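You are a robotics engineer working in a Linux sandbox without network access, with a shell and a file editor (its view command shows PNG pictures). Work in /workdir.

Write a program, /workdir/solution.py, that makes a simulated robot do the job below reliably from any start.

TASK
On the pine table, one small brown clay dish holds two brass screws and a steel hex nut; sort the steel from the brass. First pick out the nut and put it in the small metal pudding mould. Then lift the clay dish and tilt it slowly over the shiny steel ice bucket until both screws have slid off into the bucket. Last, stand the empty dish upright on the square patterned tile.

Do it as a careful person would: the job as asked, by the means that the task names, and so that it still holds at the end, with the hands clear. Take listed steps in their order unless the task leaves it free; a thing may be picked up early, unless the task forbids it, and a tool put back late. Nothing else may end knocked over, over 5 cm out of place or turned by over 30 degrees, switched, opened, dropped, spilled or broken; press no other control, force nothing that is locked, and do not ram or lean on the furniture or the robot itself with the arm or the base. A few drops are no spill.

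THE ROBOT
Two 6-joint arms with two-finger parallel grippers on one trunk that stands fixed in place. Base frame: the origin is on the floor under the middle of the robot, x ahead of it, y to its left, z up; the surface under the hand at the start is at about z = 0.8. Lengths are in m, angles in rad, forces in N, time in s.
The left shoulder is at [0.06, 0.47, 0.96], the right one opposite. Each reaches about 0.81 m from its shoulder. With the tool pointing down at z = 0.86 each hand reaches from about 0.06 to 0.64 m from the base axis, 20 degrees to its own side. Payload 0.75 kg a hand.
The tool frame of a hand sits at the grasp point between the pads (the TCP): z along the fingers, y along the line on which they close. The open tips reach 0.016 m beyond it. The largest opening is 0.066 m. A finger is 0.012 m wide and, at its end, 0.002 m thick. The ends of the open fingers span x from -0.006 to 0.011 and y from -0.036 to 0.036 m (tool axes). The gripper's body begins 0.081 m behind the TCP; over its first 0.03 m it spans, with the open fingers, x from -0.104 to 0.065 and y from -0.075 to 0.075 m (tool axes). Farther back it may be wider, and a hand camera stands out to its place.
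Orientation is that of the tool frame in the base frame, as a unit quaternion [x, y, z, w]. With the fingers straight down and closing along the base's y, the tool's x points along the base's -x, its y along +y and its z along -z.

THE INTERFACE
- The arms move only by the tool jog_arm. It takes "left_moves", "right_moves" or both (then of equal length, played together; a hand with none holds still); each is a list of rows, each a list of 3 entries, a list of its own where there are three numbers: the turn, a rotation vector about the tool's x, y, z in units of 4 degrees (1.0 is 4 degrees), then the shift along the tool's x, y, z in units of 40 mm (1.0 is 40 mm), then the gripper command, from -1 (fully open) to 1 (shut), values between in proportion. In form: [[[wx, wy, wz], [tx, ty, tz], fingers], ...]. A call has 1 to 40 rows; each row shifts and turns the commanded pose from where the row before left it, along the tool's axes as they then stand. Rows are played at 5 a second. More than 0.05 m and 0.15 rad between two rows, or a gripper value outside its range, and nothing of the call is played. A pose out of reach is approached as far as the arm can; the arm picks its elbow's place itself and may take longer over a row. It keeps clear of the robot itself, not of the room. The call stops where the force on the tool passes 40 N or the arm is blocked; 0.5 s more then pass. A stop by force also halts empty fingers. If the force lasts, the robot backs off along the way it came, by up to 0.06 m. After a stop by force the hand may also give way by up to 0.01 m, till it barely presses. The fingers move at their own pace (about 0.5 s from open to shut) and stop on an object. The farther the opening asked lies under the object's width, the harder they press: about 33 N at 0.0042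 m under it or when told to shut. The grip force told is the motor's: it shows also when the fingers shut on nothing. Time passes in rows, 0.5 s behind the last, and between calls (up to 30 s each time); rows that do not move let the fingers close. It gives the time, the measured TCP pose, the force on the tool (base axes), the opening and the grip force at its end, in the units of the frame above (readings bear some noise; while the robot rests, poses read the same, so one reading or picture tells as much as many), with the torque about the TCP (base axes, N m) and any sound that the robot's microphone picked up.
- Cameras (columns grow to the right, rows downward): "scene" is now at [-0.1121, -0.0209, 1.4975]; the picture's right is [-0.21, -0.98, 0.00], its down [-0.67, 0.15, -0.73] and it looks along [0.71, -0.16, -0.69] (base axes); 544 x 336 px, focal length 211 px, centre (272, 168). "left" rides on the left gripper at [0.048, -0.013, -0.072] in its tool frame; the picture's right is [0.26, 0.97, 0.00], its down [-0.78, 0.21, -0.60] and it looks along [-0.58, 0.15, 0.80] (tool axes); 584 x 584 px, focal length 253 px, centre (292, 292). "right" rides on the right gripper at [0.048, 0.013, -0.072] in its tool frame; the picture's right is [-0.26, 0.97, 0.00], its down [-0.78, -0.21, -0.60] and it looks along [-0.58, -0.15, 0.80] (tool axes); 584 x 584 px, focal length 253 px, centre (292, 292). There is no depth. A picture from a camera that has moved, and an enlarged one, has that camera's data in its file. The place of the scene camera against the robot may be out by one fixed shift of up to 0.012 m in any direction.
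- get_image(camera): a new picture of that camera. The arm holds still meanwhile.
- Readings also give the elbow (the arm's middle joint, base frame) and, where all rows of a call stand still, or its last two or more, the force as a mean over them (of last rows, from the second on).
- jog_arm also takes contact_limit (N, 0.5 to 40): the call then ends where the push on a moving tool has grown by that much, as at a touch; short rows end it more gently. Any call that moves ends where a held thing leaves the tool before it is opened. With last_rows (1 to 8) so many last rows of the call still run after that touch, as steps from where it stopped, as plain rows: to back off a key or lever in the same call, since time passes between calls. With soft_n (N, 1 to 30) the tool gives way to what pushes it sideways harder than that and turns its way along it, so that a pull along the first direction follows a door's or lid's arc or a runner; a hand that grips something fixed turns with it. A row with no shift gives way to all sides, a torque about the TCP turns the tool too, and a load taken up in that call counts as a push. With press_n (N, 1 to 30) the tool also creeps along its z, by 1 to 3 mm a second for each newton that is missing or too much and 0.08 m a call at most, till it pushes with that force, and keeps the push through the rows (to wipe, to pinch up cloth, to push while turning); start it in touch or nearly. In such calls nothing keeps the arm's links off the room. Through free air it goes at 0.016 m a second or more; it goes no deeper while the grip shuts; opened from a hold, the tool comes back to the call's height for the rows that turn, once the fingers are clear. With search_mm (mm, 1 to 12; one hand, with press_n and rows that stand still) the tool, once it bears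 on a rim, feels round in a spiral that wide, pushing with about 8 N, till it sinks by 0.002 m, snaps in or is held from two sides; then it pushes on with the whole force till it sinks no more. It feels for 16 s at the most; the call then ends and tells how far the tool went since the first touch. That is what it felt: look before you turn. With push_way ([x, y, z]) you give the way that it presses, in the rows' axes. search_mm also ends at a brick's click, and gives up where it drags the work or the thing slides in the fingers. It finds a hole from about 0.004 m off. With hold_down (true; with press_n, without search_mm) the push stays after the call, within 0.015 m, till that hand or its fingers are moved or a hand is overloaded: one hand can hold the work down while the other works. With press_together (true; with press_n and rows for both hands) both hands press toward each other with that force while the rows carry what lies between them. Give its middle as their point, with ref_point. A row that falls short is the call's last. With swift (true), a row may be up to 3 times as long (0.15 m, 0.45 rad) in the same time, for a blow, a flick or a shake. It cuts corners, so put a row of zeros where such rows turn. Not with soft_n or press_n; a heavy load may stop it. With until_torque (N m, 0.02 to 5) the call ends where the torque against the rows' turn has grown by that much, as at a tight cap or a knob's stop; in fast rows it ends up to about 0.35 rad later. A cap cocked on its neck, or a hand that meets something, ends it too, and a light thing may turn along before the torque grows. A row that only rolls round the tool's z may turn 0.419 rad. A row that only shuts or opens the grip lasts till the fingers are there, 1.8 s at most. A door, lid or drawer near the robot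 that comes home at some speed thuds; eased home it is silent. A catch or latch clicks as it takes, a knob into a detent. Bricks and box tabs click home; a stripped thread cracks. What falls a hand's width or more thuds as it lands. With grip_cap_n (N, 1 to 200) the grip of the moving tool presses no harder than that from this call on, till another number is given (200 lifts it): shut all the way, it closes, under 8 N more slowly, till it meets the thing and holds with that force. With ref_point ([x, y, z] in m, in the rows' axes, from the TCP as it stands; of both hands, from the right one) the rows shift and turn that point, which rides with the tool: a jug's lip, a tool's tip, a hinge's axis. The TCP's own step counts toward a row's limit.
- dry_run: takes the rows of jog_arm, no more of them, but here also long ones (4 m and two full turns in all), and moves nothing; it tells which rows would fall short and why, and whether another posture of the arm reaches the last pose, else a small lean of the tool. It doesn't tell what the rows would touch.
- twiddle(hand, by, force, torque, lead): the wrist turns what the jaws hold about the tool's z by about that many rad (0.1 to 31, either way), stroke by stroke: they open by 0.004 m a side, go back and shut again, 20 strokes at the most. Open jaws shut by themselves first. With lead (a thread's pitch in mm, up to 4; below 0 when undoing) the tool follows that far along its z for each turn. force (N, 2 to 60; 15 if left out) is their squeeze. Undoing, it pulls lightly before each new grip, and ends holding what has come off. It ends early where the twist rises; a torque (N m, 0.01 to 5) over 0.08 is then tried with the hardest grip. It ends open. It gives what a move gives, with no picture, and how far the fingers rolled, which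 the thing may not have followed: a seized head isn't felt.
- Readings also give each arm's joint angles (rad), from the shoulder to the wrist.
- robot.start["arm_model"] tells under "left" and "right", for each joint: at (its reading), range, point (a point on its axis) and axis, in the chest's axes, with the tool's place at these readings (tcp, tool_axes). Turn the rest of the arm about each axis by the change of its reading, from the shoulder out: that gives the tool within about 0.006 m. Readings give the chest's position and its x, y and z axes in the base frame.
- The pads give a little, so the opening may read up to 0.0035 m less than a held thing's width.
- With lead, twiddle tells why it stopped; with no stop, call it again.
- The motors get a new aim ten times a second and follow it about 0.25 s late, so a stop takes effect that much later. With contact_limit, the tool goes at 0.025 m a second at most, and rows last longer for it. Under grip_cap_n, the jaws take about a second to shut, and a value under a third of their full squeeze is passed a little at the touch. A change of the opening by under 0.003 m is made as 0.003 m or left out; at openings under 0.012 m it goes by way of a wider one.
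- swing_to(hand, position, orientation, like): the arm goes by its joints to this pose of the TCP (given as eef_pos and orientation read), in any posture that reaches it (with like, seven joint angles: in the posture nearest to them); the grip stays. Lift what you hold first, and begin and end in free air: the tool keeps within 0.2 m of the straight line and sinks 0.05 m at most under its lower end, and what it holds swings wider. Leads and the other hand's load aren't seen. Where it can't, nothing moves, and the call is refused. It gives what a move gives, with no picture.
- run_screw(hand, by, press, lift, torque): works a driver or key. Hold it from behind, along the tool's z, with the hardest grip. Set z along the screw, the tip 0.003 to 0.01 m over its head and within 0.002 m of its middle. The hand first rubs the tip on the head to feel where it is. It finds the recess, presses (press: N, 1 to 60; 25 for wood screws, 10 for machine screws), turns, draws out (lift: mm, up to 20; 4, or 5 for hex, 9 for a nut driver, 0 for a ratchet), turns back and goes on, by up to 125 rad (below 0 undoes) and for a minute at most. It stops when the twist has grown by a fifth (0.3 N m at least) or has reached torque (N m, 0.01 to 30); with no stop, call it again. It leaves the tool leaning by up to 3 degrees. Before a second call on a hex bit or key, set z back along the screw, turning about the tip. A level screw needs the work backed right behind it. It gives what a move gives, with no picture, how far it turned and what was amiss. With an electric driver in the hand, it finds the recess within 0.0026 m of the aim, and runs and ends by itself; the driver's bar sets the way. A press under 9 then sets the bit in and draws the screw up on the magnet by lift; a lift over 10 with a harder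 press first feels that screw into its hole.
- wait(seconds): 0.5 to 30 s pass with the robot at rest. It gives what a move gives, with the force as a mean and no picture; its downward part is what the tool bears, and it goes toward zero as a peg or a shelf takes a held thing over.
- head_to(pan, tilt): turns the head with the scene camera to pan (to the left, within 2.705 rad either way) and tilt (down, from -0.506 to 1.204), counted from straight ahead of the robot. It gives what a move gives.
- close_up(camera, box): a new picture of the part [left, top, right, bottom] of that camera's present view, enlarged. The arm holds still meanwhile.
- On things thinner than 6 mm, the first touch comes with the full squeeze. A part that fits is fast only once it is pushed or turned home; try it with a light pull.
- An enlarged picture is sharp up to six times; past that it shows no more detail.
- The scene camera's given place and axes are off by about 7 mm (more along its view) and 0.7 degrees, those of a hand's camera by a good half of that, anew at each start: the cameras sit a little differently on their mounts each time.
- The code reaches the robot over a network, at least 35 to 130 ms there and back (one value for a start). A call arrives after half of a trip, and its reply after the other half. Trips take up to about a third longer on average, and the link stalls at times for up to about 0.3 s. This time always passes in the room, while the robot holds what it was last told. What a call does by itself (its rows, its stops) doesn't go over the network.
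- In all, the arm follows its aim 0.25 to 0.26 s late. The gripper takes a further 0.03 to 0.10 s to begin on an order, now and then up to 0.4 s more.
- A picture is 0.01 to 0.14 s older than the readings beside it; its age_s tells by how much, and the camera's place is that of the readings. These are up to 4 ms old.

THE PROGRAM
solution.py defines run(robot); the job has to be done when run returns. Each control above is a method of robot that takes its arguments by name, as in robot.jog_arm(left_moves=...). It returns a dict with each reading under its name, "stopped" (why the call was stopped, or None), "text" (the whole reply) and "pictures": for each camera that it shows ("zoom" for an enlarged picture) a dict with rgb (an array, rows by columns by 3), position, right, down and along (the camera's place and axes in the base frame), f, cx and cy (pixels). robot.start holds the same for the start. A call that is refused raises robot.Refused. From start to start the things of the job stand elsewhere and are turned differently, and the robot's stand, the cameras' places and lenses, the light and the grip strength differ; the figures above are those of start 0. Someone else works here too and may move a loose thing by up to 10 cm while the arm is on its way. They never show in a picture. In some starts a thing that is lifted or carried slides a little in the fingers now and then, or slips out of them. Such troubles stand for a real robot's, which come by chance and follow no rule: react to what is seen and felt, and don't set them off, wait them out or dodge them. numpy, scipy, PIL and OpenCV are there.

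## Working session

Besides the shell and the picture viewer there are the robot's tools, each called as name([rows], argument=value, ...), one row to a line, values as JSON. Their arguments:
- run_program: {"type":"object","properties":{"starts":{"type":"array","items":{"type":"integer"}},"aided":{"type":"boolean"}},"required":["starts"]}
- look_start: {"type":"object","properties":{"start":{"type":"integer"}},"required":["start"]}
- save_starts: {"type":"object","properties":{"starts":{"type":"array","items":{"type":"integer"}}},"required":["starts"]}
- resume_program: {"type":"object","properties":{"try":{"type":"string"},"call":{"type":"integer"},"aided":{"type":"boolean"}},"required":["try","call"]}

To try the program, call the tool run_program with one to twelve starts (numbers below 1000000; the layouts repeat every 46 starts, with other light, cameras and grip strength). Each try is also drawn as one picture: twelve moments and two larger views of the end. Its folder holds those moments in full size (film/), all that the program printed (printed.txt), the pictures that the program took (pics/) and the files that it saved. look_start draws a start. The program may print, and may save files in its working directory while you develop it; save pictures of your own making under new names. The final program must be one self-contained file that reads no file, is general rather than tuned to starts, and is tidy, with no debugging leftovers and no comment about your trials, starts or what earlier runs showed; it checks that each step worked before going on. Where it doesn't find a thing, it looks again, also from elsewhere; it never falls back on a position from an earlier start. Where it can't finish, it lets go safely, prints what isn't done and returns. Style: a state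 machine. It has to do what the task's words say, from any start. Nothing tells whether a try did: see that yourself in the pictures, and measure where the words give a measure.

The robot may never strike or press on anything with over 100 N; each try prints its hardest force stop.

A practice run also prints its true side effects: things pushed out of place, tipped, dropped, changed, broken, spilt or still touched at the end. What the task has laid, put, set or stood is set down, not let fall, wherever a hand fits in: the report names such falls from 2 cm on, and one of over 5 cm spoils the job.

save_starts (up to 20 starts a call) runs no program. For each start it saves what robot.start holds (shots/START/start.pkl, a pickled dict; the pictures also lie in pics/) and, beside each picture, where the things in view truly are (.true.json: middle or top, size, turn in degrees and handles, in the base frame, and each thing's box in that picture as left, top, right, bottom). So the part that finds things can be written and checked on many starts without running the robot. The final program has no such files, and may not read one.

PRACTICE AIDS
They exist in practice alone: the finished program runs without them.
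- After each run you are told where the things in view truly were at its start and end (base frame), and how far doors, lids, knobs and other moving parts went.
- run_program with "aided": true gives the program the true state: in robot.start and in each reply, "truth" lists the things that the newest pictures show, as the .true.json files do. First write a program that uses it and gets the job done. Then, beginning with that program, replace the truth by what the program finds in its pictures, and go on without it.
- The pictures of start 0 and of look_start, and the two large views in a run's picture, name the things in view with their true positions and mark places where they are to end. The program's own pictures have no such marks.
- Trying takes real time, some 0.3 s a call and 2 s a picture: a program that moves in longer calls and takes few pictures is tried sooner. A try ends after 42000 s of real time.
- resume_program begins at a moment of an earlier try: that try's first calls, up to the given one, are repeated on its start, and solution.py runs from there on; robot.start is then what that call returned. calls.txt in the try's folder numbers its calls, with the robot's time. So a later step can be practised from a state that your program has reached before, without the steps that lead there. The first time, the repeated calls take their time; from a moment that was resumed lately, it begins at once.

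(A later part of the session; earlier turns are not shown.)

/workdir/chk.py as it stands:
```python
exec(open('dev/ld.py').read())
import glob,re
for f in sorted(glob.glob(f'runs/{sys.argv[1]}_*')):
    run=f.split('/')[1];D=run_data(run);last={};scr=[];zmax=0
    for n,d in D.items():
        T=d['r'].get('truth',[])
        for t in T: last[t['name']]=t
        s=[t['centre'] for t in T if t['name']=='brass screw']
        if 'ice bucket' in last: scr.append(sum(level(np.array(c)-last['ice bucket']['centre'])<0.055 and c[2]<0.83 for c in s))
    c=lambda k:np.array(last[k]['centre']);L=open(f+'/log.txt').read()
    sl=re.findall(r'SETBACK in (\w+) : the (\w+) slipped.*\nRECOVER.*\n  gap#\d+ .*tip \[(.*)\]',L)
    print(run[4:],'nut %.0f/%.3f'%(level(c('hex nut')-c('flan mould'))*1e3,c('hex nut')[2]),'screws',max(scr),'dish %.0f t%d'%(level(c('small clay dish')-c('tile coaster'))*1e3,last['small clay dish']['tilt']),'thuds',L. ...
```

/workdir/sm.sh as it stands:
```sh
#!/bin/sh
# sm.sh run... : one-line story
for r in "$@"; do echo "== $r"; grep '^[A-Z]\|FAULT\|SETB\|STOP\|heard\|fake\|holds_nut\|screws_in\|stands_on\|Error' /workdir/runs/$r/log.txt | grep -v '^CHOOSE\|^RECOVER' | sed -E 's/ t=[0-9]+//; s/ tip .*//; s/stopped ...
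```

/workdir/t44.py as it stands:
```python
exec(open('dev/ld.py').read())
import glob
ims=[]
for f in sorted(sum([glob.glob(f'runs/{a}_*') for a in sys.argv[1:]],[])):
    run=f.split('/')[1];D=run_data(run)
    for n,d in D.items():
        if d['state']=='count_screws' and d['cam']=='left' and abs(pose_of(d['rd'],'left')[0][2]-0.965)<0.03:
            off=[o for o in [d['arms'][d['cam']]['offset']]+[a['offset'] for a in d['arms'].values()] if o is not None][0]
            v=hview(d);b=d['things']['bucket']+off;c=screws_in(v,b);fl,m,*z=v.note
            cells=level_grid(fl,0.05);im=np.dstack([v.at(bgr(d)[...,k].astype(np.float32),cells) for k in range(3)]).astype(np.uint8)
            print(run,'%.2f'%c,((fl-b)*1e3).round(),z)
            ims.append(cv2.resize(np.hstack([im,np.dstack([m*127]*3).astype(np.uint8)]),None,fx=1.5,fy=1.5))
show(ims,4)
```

```bash
cd /workdir && python chk.py 029; W=1000 ./sm.sh 029_start305 029_start314 029_start296; grep -h screws_in runs/029_*/log.txt | tr '\n' ' ' | sed 's/screws_in//g; s/  */ /g'; echo; grep -B3 -A12 "out of reach" runs/029_start305/log.txt | head -40 | cut -c1-220;  grep -B6 -A6 "STOP" runs/029_start314/log.txt | sed -E 's/ [MBTSN]\([^)]*\)//g' | cut -c1-200
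```

```text
start277 nut 11/0.808 screws 2 dish 5 t0 thuds 1 HO 1 look 0 [] loose 0 regrip 2
start280 nut 6/0.808 screws 2 dish 2 t0 thuds 2 HO 0 look 0 [] loose 0 regrip 1
start283 nut 8/0.808 screws 2 dish 9 t0 thuds 2 HO 1 look 0 [('pour_screws', 'dish', '0.92')] loose 0 regrip 3
start287 nut 6/0.808 screws 2 dish 7 t0 thuds 2 HO 0 look 0 [('pour_screws', 'dish', '0.95')] loose 0 regrip 2
start292 nut 6/0.808 screws 2 dish 6 t0 thuds 1 HO 2 look 0 [] loose 4 regrip 2
start296 nut 11/0.808 screws 2 dish 4 t0 thuds 1 HO 1 look 0 [] loose 0 regrip 2
start298 nut 0/0.808 screws 2 dish 4 t0 thuds 2 HO 1 look 0 [] loose 0 regrip 2
start302 nut 9/0.808 screws 2 dish 9 t0 thuds 2 HO 1 look 0 [] loose 0 regrip 2
start305 nut 11/0.808 screws 2 dish 4 t0 thuds 1 HO 1 look 0 [] loose 3 regrip 2
start314 nut 6/0.808 screws 2 dish 6 t0 thuds 2 HO 0 look 0 [] loose 0 regrip 1
start317 nut 7/0.808 screws 2 dish 4 t0 thuds 2 HO 1 look 0 [] loose 0 regrip 2
start318 nut 1/0.808 screws 2 dish 10 t0 thuds 2 HO 1 look 0 [] loose 0 regrip 2
== 029_start305
SURVEY #0|PICK_PART #17|PUT_PART #35| holds_nut True 2373 1.08|SURVEY #50|PICK_DISH #57|POUR_SCREWS #75| 81 ['heard: thud']|HAND_OVER #85|SURVEY #96|COUNT_SCREWS #108| screws_in 1 [183]| !! choose_pinch : the screw or the dish is out of reach|SURVEY #122|COUNT_SCREWS #133| screws_in 3 [413, 178]|SURVEY #136|PICK_DISH #148| !! sight : the dish is not where it was|SURVEY #158|PICK_DISH #170|STAND_DISH #188|SURVEY #201| stands_on_tile True 0 [-0.7 1.2 8. ]|END True True True ['the screw or the dish is out of reach', 'the dish is not where it was']|

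== 029_start314
SURVEY #0|PICK_PART #17|PUT_PART #33| holds_nut True 2417 1.10|SURVEY #47|PICK_DISH #54|POUR_SCREWS #71| 77 ['heard: thud, thud']|STAND_DISH #81| STOP 90 2 (left hand): the force on the tool passed its limit at 40 N| STOP 91 4 (left hand): the force on the tool passed its limit at 40 N|SURVEY #98|COUNT_SCREWS #112| screws_in 3 [72, 99, 116]|SURVEY #115| stands_on_tile True 0 [-2.9 2.3 8. ]|END True True True []|

== 029_start296
SURVEY #0|PICK_PART #17|PUT_PART #32| !! put_part : the dish is not where it was|SURVEY #35|PUT_PART #41| holds_nut True 2009 1.29|SURVEY #59|PICK_DISH #71|POUR_SCREWS #88| 94 ['heard: thud']|HAND_OVER #98|SURVEY #111|COUNT_SCREWS #123| screws_in 2 [158, 158]|SURVEY #126|PICK_DISH #138| !! sight : the dish is not where it was|SURVEY #148|PICK_DISH #160|STAND_DISH #178|SURVEY #190| stands_on_tile True 0 [ 0.2 -0.5 8. ]|END True True True ['the dish is not where it was', 'the dish is not where it was']|

 2 [179, 175] 2 [321] 2 [360] 2 [104, 172] 2 [167, 99] 2 [158, 158] 2 [107, 139] 3 [392, 180] 1 [183] 3 [413, 178] 3 [72, 99, 116] 2 [178, 185] 2 [173, 171] 
    loose#121 [('nut', 249, 51, 11, [0.388, 0.029]), ('nut', 267, 38, 12, [0.405, 0.075]), ('screw', 97, 22, 5, [0.679, 0.057]), ('screw', 254, 32, 15, [0.717, 0.039]), ('screw', 299, 27, 17, [0.742, 0.051]), ('screw', 7
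    loose#121 [('nut', 465, 44, 15, [0.712, 0.213]), ('screw', 194, 41, 8, [0.661, 0.081]), ('screw', 244, 51, 8, [0.666, 0.026]), ('screw', 330, 39, 12, [0.71, 0.124]), ('screw', 81, 16, 5, [0.697, 0.048])] -> [('screw'
CHOOSE_PINCH #121 t=168 left
  !! SETBACK in choose_pinch : the screw or the dish is out of reach
RECOVER #121 t=168 left
SURVEY #122 t=171 left
  seen {'dish': [0.468, -0.057], 'mould': [0.389, 0.074], 'bucket': [0.591, 0.21], 'tile': [0.425, -0.24]} 
  true N(0.368,0.087,0.808 t0) M(0.363,0.077,0.824 t0) D(0.436,-0.053,0.817 t0) B(0.560,0.207,0.859 t0) S(0.587,0.213,0.807 t90) T(0.394,-0.234,0.804 t0)
    find_nut None [0.]
COUNT_SCREWS #133 t=171 left
  gap#134 0.066 -> 0.0659 0.0 tip [0.301 0.471 1.149]
    screws_in 3 [413, 178]
SURVEY #136 t=182 left
  seen {'dish': [0.468, -0.057], 'mould': [0.389, 0.074], 'bucket': [0.591, 0.21], 'tile': [0.425, -0.24]} 
  true N(0.368,0.087,0.808 t0) M(0.363,0.077,0.824 t0) D(0.436,-0.053,0.817 t0) B(0.560,0.207,0.859 t0) S(0.587,0.213,0.807 t90) S(0.547,0.205,0.807 t90) T(0.394,-0.234,0.804 t0)
    find_nut None [0.]
--
  true N(0.368,0.087,0.808 t0) M(0.363,0.077,0.824 t0) D(0.391,-0.232,0.825 t0) B(0.560,0.207,0.859 t0) S(0.587,0.213,0.807 t90) S(0.547,0.205,0.807 t90) T(0.394,-0.234,0.804 t0)
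    find_nut None [0.]
    stands_on_tile True 0 [-0.7  1.2  8. ]
END t=258 True True True ['the screw or the dish is out of reach', 'the dish is not where it was']
  look#84 bucket None
    resemblance bucket 0.92 5146
    resemblance bucket 0.96 4607
  look#85 tile None
    resemblance tile 0.91 1835
  load#86 off [-5.7  3.5  6.7] was [-5.7  3.5  6.7] D(0.496,-0.051,0.868 t1)
    STOP 90 stopped in row 2 (left hand): the force on the tool passed its limit at 40 N (the readings are from after the 
    STOP 91 stopped in row 4 (left hand): the force on the tool passed its limit at 40 N (the readings are from after the 
  gap#97 0.020 -> 0.0202 0.0 tip [ 0.468 -0.018  0.83 ]
SURVEY #98 t=130 left
  seen {'dish': [0.502, -0.057], 'mould': [0.35, 0.194], 'bucket': [0.565, 0.268], 'tile': [0.505, -0.06]} 
  true D(0.499,-0.052,0.825 t0)
    find_nut None [0.01]
COUNT_SCREWS #112 t=137 left
```

```bash
cd /workdir && python t44.py 029 028 | cut -c1-80 | tr '\n' ';' | sed 's/_start/:/g; s/  */ /g'
```

```text
028:186 2.00 [ 5. -3. 8.] [[177, 179]];028:193 2.00 [ -3. -15. 5.] [[176, 191]];028:197 2.00 [-5. -5. 2.] [[149, 145]];028:232 2.00 [3. 0. 6.] [[185, 189]];028:243 2.00 [ 7. -5. 1.] [[180, 177]];028:255 4.00 [ 2. -7. 4.] [[363, 130, 96]];028:260 2.00 [-3. -7. 6.] [[235, 171]];028:266 2.00 [-0. -4. 7.] [[175, 84]];029:277 2.00 [-6. -3. 9.] [[179, 175]];029:280 2.00 [-1. 0. 6.] [[321]];029:283 2.00 [ -1. -16. 11.] [[360]];029:287 2.00 [-1. -2. 3.] [[104, 172]];029:292 2.00 [ 3. -1. 11.] [[167, 99]];029:296 2.00 [10. -1. 7.] [[158, 158]];029:298 2.00 [-2. -2. 5.] [[107, 139]];029:302 3.00 [ 3. -7. 6.] [[392, 180]];029:305 1.00 [ 6. -7. 10.] [[183]];029:305 3.00 [ 6. -7. 10.] [[413, 178]];029:314 3.00 [ 4. -4. 5.] [[72, 99, 116]];029:317 2.00 [-2. -5. 9.] [[178, 185]];029:318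 2.00 [ 0. -5. 4.] [[173, 171]];
```

View /workdir/v/a.png

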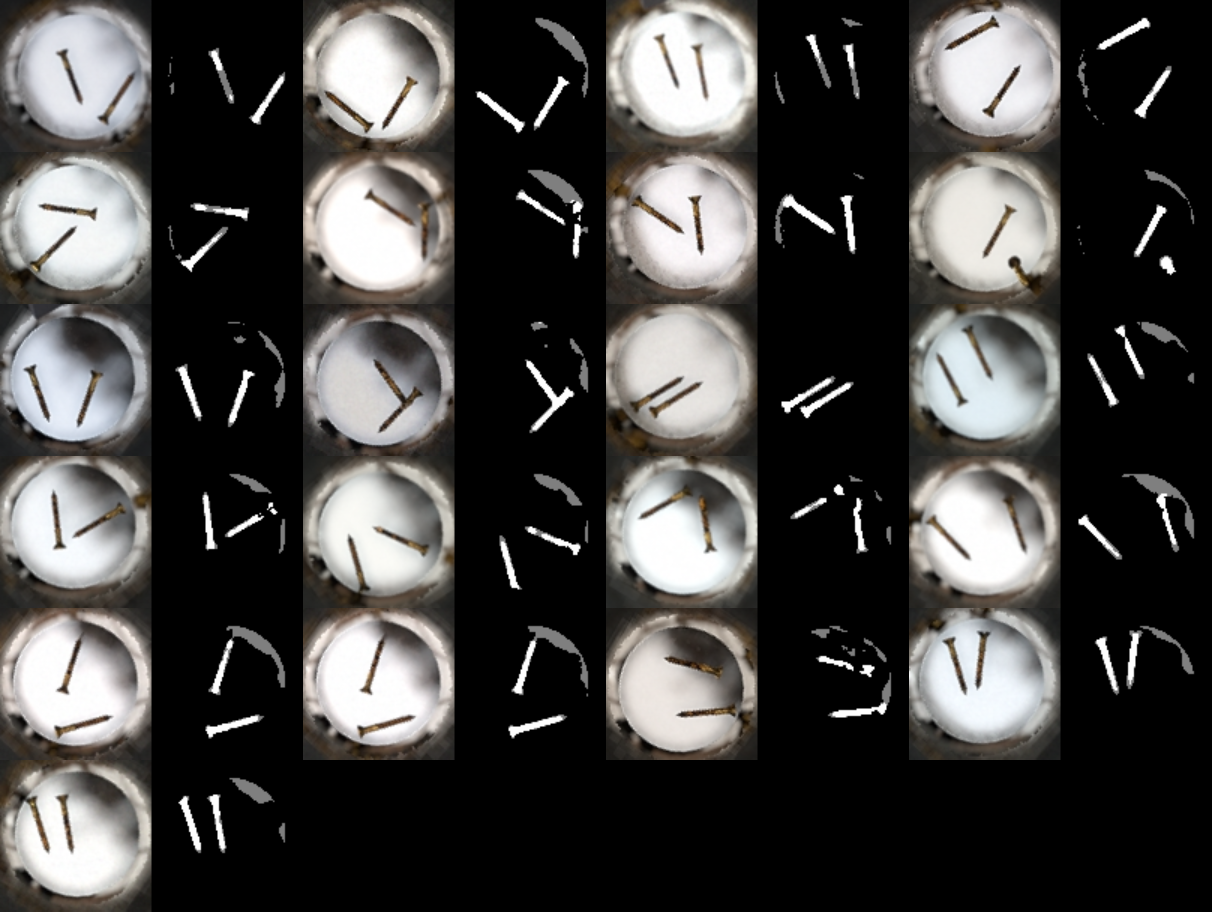

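```bash
cd /workdir && wc -l src/*.py && cat src/40_vision.py
```

```text
   51 src/10_head.py
  119 src/20_kin.py
  160 src/30_arm.py
  420 src/40_vision.py
  343 src/50_plan.py
  648 src/60_job.py
 1741 total


# ---------------------------------------------------------------- seeing

LEAST_SCORE = {"dish": 0.6, "mould": 0.65, "bucket": 0.6, "tile": 0.35}


def ramp(value, low, high):
    return np.clip((value - low) / (high - low), 0, 1).astype(np.float32)


class View:
    """A picture with its camera, its colour measures and a mask of what the robot does not hide."""

    def __init__(self, picture):
        self.eye, self.focal = np.array(picture["position"], float), picture["f"]
        self.middle = np.array([picture["cx"], picture["cy"]]) - 0.5
        left, _, right = np.linalg.svd(np.array([picture["right"], picture["down"], picture["along"]]))
        self.axes = left @ right
        colours = np.moveaxis(cv2.GaussianBlur(picture["rgb"].astype(np.float32), (0, 0), 0.7), -1, 0)
        self.hue = (colours[1] - colours[2]) / np.maximum(colours[0] - colours[2], 45)  # from red (0) to yellow (1)
        red, green, blue = np.log(colours + 6)
        redness, self.yellow = red - green, green - blue
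        wood = (redness > 0.05) & (redness < 0.4) & (self.yellow > 0.22) & (self.yellow < 0.65) & (green > 4.4)
        samples = np.array([redness, self.yellow, green])[:, wood]
        wood_red, wood_yellow, wood_light = np.median(samples, 1) if wood.any() else (0.26, 0.45, 5.1)
        off_red = np.where(colours[0] > 245, np.maximum(redness - wood_red, 0), redness - wood_red)  # glare clips red
        self.wood = 1 - ramp(np.hypot(off_red, (self.yellow - wood_yellow) / 2), 0.08, 0.2)
        self.light = green - np.float32(wood_light)
        self.clay = ramp(redness - wood_red, 0.04, 0.24)
        self.grey = 1 - ramp(np.hypot(redness - 0.03, self.yellow - 0.02), 0.12, 0.36)
        self.white = self.grey * ramp(self.light, -0.45, -0.05)
        self.cool = blue - red
        self.blue = ramp(self.cool, 0.0, 0.25)
        self.seen = np.ones(green.shape, np.float32)
        self.tip, self.lean = None, np.eye(3)

    def straighten(self, lean):
        """Turns a hand camera about the hand's tip, so that what seemed to lean like this stands upright."""
        self.eye, self.axes, self.lean = self.tip + (self.eye - self.tip) @ lean, self.axes @ lean, self.lean @ lean

    def project(self, points):
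        local = (points - self.eye) @ self.axes.T
        return np.clip(self.middle + self.focal * local[..., :2] / np.maximum(local[..., 2:], 0.004), -4000, 4000)

    def sample(self, image, pixels):
        """The image's values at these pixels, zero outside it."""
        flat = pixels.reshape(-1, 2).astype(np.float32)
        padded = np.pad(flat, ((0, -len(flat) % 1024), (0, 0))).reshape(-1, 1024, 2)
        return cv2.remap(image, padded, None, cv2.INTER_LINEAR).ravel()[:len(flat)].reshape(pixels.shape[:-1])

    def at(self, image, points):
        return self.sample(image, self.project(points))

    def crossing(self, points, z):
        """Where the lines of sight to these points cross a height."""
        return self.eye + (points - self.eye) * (z - self.eye[2]) / (points[..., 2:] - self.eye[2])

    def covers(self, place, radius, height, points):
        """Which of the points are in line with an upright cylinder."""
        crossings = [self.crossing(points, place[2] + z) for z in np.linspace(0, height, 8)]
        return level(np.array(crossings) - place).min(0) < radius

    def clear_of(self, things, points):
        """Which of the points none of these things hides or stands on."""
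        return ~np.any([self.covers(place, SHAPES[kind].reach + 0.004, SHAPES[kind].height, points)
                        for kind, place in things.items()], 0)

    def under(self, things, points):
        """Which of the points these things stand on, or hide close behind them."""
        return np.any([~self.clear_of({kind: place}, points) & (level(points - place) < SHAPES[kind].reach + 0.04)
                       for kind, place in things.items()], 0)

    def mean(self, image, pixels):
        """The mean over the visible pixels of each row, and the share of them that is visible."""
        weight = self.sample(self.seen, pixels)
        return (self.sample(image, pixels) * weight).sum(-1) / (weight.sum(-1) + 1e-3), weight.mean(-1)

    def hide_balls(self, centres, radii):
        for pixel, radius in zip(self.project(centres), self.focal * radii / length(centres - self.eye)):
            cv2.circle(self.seen, tuple(pixel.astype(int).tolist()), int(1.1 * radius), 0, -1)

    def hide(self, points):
        cv2.fillConvexPoly(self.seen, cv2.convexHull(self.project(points).astype(np.int32)), 0)


def outline(view, points):
    """Stations on the outline of a convex body: the two points that each lies between, its share, its normal."""
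    pixels = view.project(points)
    first = cv2.convexHull(pixels.astype(np.float32), returnPoints=False).ravel()
    second = np.roll(first, -1)
    sides = pixels[second] - pixels[first]
    ends = np.r_[0, np.cumsum(np.minimum(length(sides), 300) + 1e-6)]
    along = np.linspace(0, ends[-1], int(np.clip(ends[-1] / 5, 24, 300)), endpoint=False)
    side = np.searchsorted(ends, along, "right") - 1
    normals = sides[side] @ [[0, -1], [1, 0]] / (length(sides[side])[:, None] + 1e-9)
    return first[side], second[side], ((along - ends[side]) / np.diff(ends)[side])[:, None], normals


def find_edges(view, image, pixels, normals, span):
    """Where the image falls most steeply along each normal, whether it does, and whether that place is in view."""
    steps = np.arange(-span - 3, span + 3.01, 0.5)
    probes = pixels[:, None] + steps[:, None] * normals[:, None]
    values = view.sample(image, probes)
    visible = (view.sample(view.seen, probes) > 0.99) & np.isfinite(values)
    visible = cv2.erode(visible.astype(np.uint8), np.ones((1, 11), np.uint8)) > 0
    fall = (-2 * gaussian_filter1d(np.nan_to_num(values), 2.0, order=1) * visible)[:, 6:-6]
    steps = steps[6:-6]
    best = np.clip(np.argmax(fall * np.exp(-0.5 * (steps / span) ** 2), 1), 1, len(steps) - 2)
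    before, peak, after = (fall[np.arange(len(best)), best + shift] for shift in (-1, 0, 1))
    found = (peak > 0.04) & (before > 0) & (after > 0) & (before + after < 2 * peak)
    offset = steps[best] + 0.25 * np.clip((before - after) / np.minimum(before - 2 * peak + after, -1e-9), -2, 2)
    return pixels + offset[:, None] * normals, found, visible[:, visible.shape[1] // 2]


def fit_outlines(view, bodies, images, start, spread, spans):
    """Moves a model till the outlines of bodies(state) lie on edges of the images.

    Returns the state and the share of the first body's visible outline that then lies on an edge.
    """
    state, spread = np.array(start, float), np.array(spread)
    for span in spans:
        matches, visible = [], []
        for points, image in zip(bodies(state), images):
            first, second, share, normals = outline(view, points)
            pixels = view.project(points[first] * (1 - share) + points[second] * share)
            edges, found, in_view = find_edges(view, image, pixels, normals, span)
            matches.append((first[found], second[found], share[found], normals[found], edges[found]))
            visible.append(in_view.sum())

        def misses(trial):
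            return np.concatenate([((view.project(points[i] * (1 - w) + points[j] * w) - edges) * normals).sum(1)
                                   for points, (i, j, w, normals, edges) in zip(bodies(trial), matches)])

        for _ in range(4):
            miss = misses(state)
            slopes = np.stack([(misses(state + 1e-3 * step) - miss) / 1e-3 for step in np.diag(spread)], 1)
            weights = 0.25 / (1 + (miss / max(1.0, span / 3)) ** 2) ** 2
            state -= spread * np.linalg.solve(slopes.T @ (slopes * weights[:, None]) + np.eye(len(state)),
                                              slopes.T @ (weights * miss) + (state - start) / spread)
    tolerance = max(2.0, 0.0015 * view.focal / length(bodies(state)[0] - view.eye).mean())
    return state, (np.abs(misses(state)[:len(matches[0][0])]) < tolerance).sum() / max(visible[0], 16)


def likeness(view, body, image, places):
    """How well the body's silhouette, at each place, is filled and not exceeded by the image."""
    pixels = view.project(places[:, None] + body)
    directions = ring(1.0, 0.0, 16)[:, :2]
    border = np.take_along_axis(pixels, np.argmax(pixels @ directions.T, 1)[..., None], 1)
    centre = border.mean(1, keepdims=True)
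    inside, inside_seen = view.mean(image, np.hstack([centre + (border - centre) * k for k in (0.3, 0.65, 0.88)]))
    outside, outside_seen = view.mean(image, np.hstack([centre + (border - centre) * k for k in (1.12, 1.25)]))
    return (inside - outside) * ramp(np.minimum(inside_seen, outside_seen), 0.1, 0.35)


def places_round(centre, radius, step, heights=(0.0,)):
    offsets = np.stack(combinations(*[np.arange(-radius, radius + step / 2, step)] * 2, heights), -1)
    return centre + offsets[length(offsets[:, :2]) <= radius]


def silhouette(kind, count=48):
    """Points whose hull is what shows of a thing in its telling colour."""
    rings = {"dish": [(0.0512, 0.0), (0.0602, 0.0285), (0.0575, 0.033)], "mould": [(0.0375, 0.049)],
             "bucket": [(0.0625, 0.118)], "tile": [(0.046, 0.008)]}[kind]
    return np.vstack([ring(radius, z, count) for radius, z in rings])


def telling_image(view, kind):
    return {"dish": view.clay, "tile": np.maximum(view.white, view.blue)}.get(kind, view.grey)


def score(view, kind, places):
    """How much the picture looks as if a thing of this kind stood at each place (at best about 1)."""
    def around(image, radii):
        spots = np.vstack([ring(radius, SHAPES[kind].height, 12) for radius in radii])
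        return view.mean(image, view.project(places[:, None] + spots))[0]

    value = likeness(view, silhouette(kind, 16), telling_image(view, kind), places)
    star, glaze = [0.011, 0.015], [0.028, 0.034]  # radii of the tile's blue star and of the white round it
    if kind == "tile":
        value *= ramp(around(view.white, glaze), 0.5, 0.85)
        value *= ramp(around(view.light, glaze) - around(view.light, star), 0.0, 0.12)
        value *= ramp(around(view.cool, star) - around(view.cool, glaze), -0.02, 0.06)
    if kind == "mould":
        value *= ramp(around(view.white, glaze), 0.95, 0.75)
    if kind == "bucket":
        value *= ramp(around(ramp(view.light, -0.4, -0.9), [0.015, 0.03, 0.04]), 0.0, 0.3)
    return value


def likeliest(view, kind, places):
    """The three places, well apart, at which a thing of this kind seems most likely to stand."""
    scores = score(view, kind, places)
    for _ in range(3):
        place = places[np.argmax(scores)]
        yield place
        scores[length(places - place) < 0.06] = -1


def locate(view, kind, places):
    """Where among these places a thing of this kind stands, or None."""
    scores = score(view, kind, places)
    if scores.max() < LEAST_SCORE[kind]:
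        return None
    view.note = scores.max(), 0
    place = places[np.argmax(scores)]
    place = places[(scores > 0.9 * scores.max()) & (level(places - place) < 0.02)].mean(0)
    if kind in ("tile", "bucket"):
        return place
    body = silhouette(kind)
    fits = [fit_outlines(view, lambda s: [s + body], [telling_image(view, kind)], start, [0.02] * 3, (10, 6, 4, 3))
            for start in place + np.outer([0, -0.04, 0.04], view.eye - place)]
    state, share = max(fits, key=lambda each: each[1])
    view.note = scores.max(), share
    middle = body[:, 2].mean() * UP
    return view.crossing(state + middle, place[2] + middle[2]) - middle if share > 0.5 else None


def align(view, kind, expected, radius):
    """Fits the dish or the mould in a hand's view and straightens the view by it.  Returns its place, or None."""
    def fit(start, shapes, images, spans):
        return fit_outlines(view, lambda s: [s[:3] + shape @ turn(s[3:]).T for shape in shapes], images, start,
                            [0.02, 0.02, 0.01, 0.05, 0.05, 1e-5], spans)

    shape, image = silhouette(kind), telling_image(view, kind)
    places = places_round(expected, radius, radius / 10, (-0.008, 0, 0.008))
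    likeliest = places[np.argmax(score(view, kind, places))]
    fits = [fit(np.r_[start, 0, 0, 0], [shape], [image], (*wide, 24, 16, 10, 6, 4, 3))
            for start, wide in ((expected, ()), (expected, (60, 40)), (likeliest, ()))]
    state, share = max(fits, key=lambda each: each[1])
    if kind == "dish":
        mouth = view.project(state[:3] + ring(0.051, SHAPES[kind].height) @ turn(state[3:]).T).astype(np.int32)
        inside = cv2.fillConvexPoly(np.full_like(image, np.nan), cv2.convexHull(mouth), 1) * -view.yellow
        state, share = fit(state, [shape, ring(0.046, DISH_FLOOR)], [image, inside], (10, 6, 4, 3))
    view.note = [each[1] for each in fits] + [share]
    if share < 0.5:
        return None
    view.straighten(turn(state[3:]))
    return view.tip + (state[:3] - view.tip) @ turn(state[3:])


def finger_body(gap, sign, backs, pad=0.0):
    """Corners of a stretch of one finger, from the tip in tool axes."""
    back, front, outer = combinations(backs, [0, 1], [0, 1])
    x = np.where(front, 0.006 + 0.2 * back + pad, -0.004 - 0.34 * back - pad)
    y = gap / 2 + np.where(outer, 0.0015 + 0.44 * back + pad, 0.093 * back - pad)
    return np.stack([x, sign * y, pad - back], -1)


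def camera_error(view, pose, gap):
    """By how much, in tool axes, the fingers show shifted in their own camera; None if they can't be made out."""
    tip, axes = pose
    dark = 1 - np.exp(view.light / 2)
    shifts = places_round(np.zeros(3), 0.014, 0.001)
    ends = [finger_body(gap, sign, [0, 0.02]) @ axes.T for sign in (-1, 1)]
    shift = shifts[np.argmax(sum(likeness(view, end, dark, tip + shifts @ axes.T) for end in ends))]
    view.seen[:] = 0
    for end in ends:
        centre = view.project(tip + axes @ shift + end[:4].mean(0))
        cv2.circle(view.seen, tuple(centre.astype(int).tolist()), int(0.28 * view.focal), 1, -1)
    fingers = [finger_body(gap, sign, [0, 0.04]) for sign in (-1, 1)]
    shift, share = fit_outlines(view, lambda s: [tip + (finger + s) @ axes.T for finger in fingers], [dark] * 2,
                                shift, [0.005] * 3, (10, 6, 4, 3))
    view.note = share
    return shift if share > 0.6 else None


def level_grid(centre, radius, step=0.001):
    offsets = np.arange(-radius, radius + step / 2, step)
    return centre + np.stack([*np.meshgrid(offsets, offsets, indexing="ij"), np.zeros((len(offsets),) * 2)], -1)


def shrunk(mask, cells):
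    return cv2.erode(mask.astype(np.uint8), np.ones((cells, cells), np.uint8)) > 0


def resemblance(view, earlier, kind, place):
    """How well what the arms and the dish leave in sight of a thing matches an earlier view (NaN if too little)."""
    height, radius = SHAPES[kind].height, level(silhouette(kind)).max()
    cells = level_grid(place + height / 2 * UP, radius + height * 0.7)
    free, details = view.covers(place, radius, height, cells), []
    enough = 0.12 * free.sum()
    for each in (view, earlier):
        hiding = np.maximum(each.grey * (each.light < -0.3), each.clay * (kind != "dish"))
        free &= shrunk(shrunk(each.at(hiding, cells) > 0.5, 6) == 0, 20)
        light = each.at(each.light, cells)
        details.append(cv2.GaussianBlur(light, (0, 0), 1.5) - cv2.GaussianBlur(light, (0, 0), 4))
    view.note = free.sum(), details, free
    return np.corrcoef(details[0][free], details[1][free])[0, 1] if free.sum() > enough else np.nan


def hexagon(angle):
    return NUT_WIDTH / np.sqrt(3) * heading(angle + degrees(30, 330, 60))


def find_nut(view, ground, radius, depth_doubt=1e-5):
    """The nut, if it lies flat near this point of the ground; the ground's height is known within depth_doubt."""
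    step = 0.0007
    places = level_grid(ground + NUT_HEIGHT * UP, radius + 0.014, step)
    flat = view.at(view.white * view.seen, places)
    x, y = np.meshgrid(*[np.arange(-20, 21) * step] * 2, indexing="ij")
    angles, scores = degrees(0, 55, 5), []
    for angle in angles:
        across = np.abs(np.stack([x, y, 0 * x], -1) @ heading(angle + degrees(0, 120, 60)).T).max(-1)
        face, rim, hole = (across < 0.008) & (across > 0.005), (across > 0.0092) & (across < 0.012), across < 0.003
        pattern = face / face.sum() - rim / rim.sum() - 0.5 * hole / hole.sum()
        scores.append(cv2.filter2D(flat, -1, pattern.astype(np.float32), borderType=cv2.BORDER_CONSTANT))
    best = np.unravel_index(np.argmax(scores), np.shape(scores))
    view.note = np.max(scores),
    if np.max(scores) < 0.38:
        return None
    state = fit_outlines(view, lambda s: [s[:3] + hexagon(s[3])], [view.white],
                         np.r_[places[best[1:]], angles[best[0]]], [0.01, 0.01, depth_doubt, 0.2], (5, 4, 3))[0]
    return Part("nut", state[:3] - NUT_HEIGHT * UP, state[3] + np.pi / 6)


def patches(cells, image, edge, core):
    """The points of each small patch, no mere line, in which the image passes one level and partly a higher one."""
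    mask = cv2.morphologyEx((image > edge).astype(np.uint8), cv2.MORPH_OPEN, np.ones((3, 3), np.uint8))
    labels = cv2.connectedComponents(cv2.dilate(mask, np.ones((4, 4), np.uint8)))[1] * mask
    sizes, cores = (np.bincount(labels.ravel(), weights.ravel()) for weights in (mask, mask * (image > core)))
    return [cells[labels == label] for label in np.flatnonzero((sizes > 60) & (sizes < 480) & (cores > 0.1 * sizes))]


def metal(view, cells):
    """How much each cell of a millimetre grid looks like steel, and like a thin piece of brass."""
    yellow = cv2.GaussianBlur(view.at(view.yellow, cells), (0, 0), 0.8)
    return np.array([view.at(view.grey * (view.light > -0.6), cells),
                     cv2.morphologyEx(yellow, cv2.MORPH_TOPHAT, np.ones((13, 13), np.uint8))])


def loose_parts(view, cells, bare, least_brass, before=0.0):
    """The nuts and screws, however they lie, on those cells that should be bare, less what was there before."""
    steel, brass = (metal(view, cells) - before) * (bare & shrunk(view.at(view.seen, cells) > 0.99, 7))
    found = [("nut", points) for points in patches(cells, steel, 0.5, 0.8)]
    found += [("screw", points) for points in patches(cells, brass, 0.1, least_brass)]
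    parts = []
    for kind, points in found:
        axes = np.linalg.svd(points[:, :2] - points[:, :2].mean(0), full_matrices=False)[2]
        short, long = np.sort(np.ptp(points[:, :2] @ axes.T, axis=0))
        centre = points.mean(0)
        view.note = getattr(view, "note", []) + [(kind, len(points), round(long * 1e3), round(short * 1e3), centre[:2].round(3).tolist())]
        shaped = short > 0.0055 and (long < 0.03 if kind == "nut" else 0.017 < long < 0.075)
        if shaped and bareness(view, centre[None], 0.035)[0] > 0.5:
            litter = np.vstack([points[:0], *[other for _, other in found if other is not points]])
            parts.append(Part(kind, centre - 0.003 * UP, bearing(axes[1]), litter=litter))
    return parts


def floor_in_sight(view, kind, place):
    """A millimetre grid just over a vessel's floor, and which of its cells the camera sees through the mouth."""
    shape = SHAPES[kind]
    cells = level_grid(place + (shape.floor + 0.003) * UP, shape.hollow[1])
    through = level(view.crossing(cells, place[2] + shape.height) - place) < shape.hollow[1] - 0.001
    return cells, through & (level(cells - place) < shape.hollow[0] + 0.003) & (view.at(view.seen, cells) > 0.99)


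def find_brass(view, dish):
    """Points, a millimetre apart, that brass covers in the dish."""
    cells, in_sight = floor_in_sight(view, "dish", dish)
    hue = view.at(view.hue, cells)
    clay = np.percentile(view.at(view.hue, dish + np.vstack([ring(0.047, 0.012), ring(0.05, 0.022)])), 88)
    view.note = clay, np.percentile(hue[in_sight], 98) if in_sight.any() else 0
    brass = in_sight & (hue > clay + 0.09) & (view.at(view.yellow, cells) > 0.45)
    labels = cv2.connectedComponents(cv2.dilate(brass.astype(np.uint8), np.ones((2, 2), np.uint8)))[1] * brass
    return cells[brass & (np.bincount(labels.ravel())[labels] >= 20)]


def holds_nut(view, mould):
    """Whether the mould's floor has a small spot that is darker than all round it, as a nut's hole is."""
    cells, in_sight = floor_in_sight(view, "mould", mould)
    pits = cv2.morphologyEx(view.at(view.light, cells), cv2.MORPH_BLACKHAT, np.ones((13, 13), np.uint8))
    pits *= shrunk(in_sight, 5) & (level(cells - mould) < 0.02)
    view.note = in_sight.sum(), np.sort(pits.ravel())[-20]
    return (pits > 0.25).sum() >= 20


def screws_in(view, bucket):
    """How many screws show, as thin dark marks that are partly brass, on the bucket's bright floor."""
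    rim, places = silhouette("bucket"), places_round(bucket, 0.06, 0.004)
    place = places[np.argmax(likeness(view, rim, view.grey, places))]
    place = fit_outlines(view, lambda s: [s + rim], [view.grey], place, [0.02, 0.02, 0.01], (16, 10, 6, 4))[0]
    cells = level_grid(place + SHAPES["bucket"].floor * UP, 0.05)
    dark = cv2.morphologyEx(view.at(view.light, cells), cv2.MORPH_BLACKHAT, np.ones((11, 11), np.uint8)) > 0.25
    marks = (dark & (level(cells - place) < 0.039)) * (1 + (metal(view, cells)[1] > 0.07))
    view.note = place + 0.006 * UP, marks, [len(points) for points in patches(cells, marks, 0, 1)]
    return sum(1 + (len(points) > 1.5 * SCREW_AREA) for points in patches(cells, marks, 0, 1))


def stands_on_tile(view, first, things):
    """Whether the dish stands where the tile was last seen, with no more than the tile's corners showing."""
    cells = level_grid(things["dish"], 0.11)
    showing = (view.at(np.maximum(view.grey, view.blue), cells) > 0.5) & (level(cells - things["dish"]) > 0.08)
    showing &= shrunk(first.at(first.wood, cells) > 0.5, 7) & view.clear_of(without(things, "tile"), cells)
    view.note = showing.sum()
    return level(things["dish"] - things["tile"]) < 0.015 and showing.sum() < 100


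def table_front(view, beyond):
    """How near the table's top reaches, going towards the robot from this distance."""
    x, y = np.meshgrid(np.arange(beyond, 0.1, -0.004), np.arange(-0.3, 0.3, 0.01), indexing="ij")
    light = view.at(view.light, np.stack([x, y, np.full_like(x, TABLE_Z)], -1))
    dark = np.median(light, 1) < np.median(light[:5]) - 0.2
    return x[np.argmax(np.convolve(np.r_[dark, [True] * 3], np.ones(3), "valid") == 3) - 1, 0]


def bareness(view, spots, radius, movable=None):
    """The share of plain table round each spot; what lies under the movable things counts as table."""
    points = spots[:, None] + np.vstack([ring(radius * share, 0.0, 16) for share in (0.4, 0.7, 1.0)])
    return np.maximum(view.at(view.wood, points), view.under(movable or {}, points)).mean(1)


def hand_view(picture, pose, gap, error, lean):
    view = View(picture)
    view.tip, view.eye = pose[0], view.eye - pose[1] @ error
    for sign in (-1, 1):
        view.hide(pose[0] + finger_body(gap, sign, [0, 0.065], 0.0012) @ pose[1].T)
        view.hide(pose[0] + finger_body(gap, sign, [0.055, 0.08], 0.002) @ pose[1].T)
    view.straighten(lean)
    return view
```

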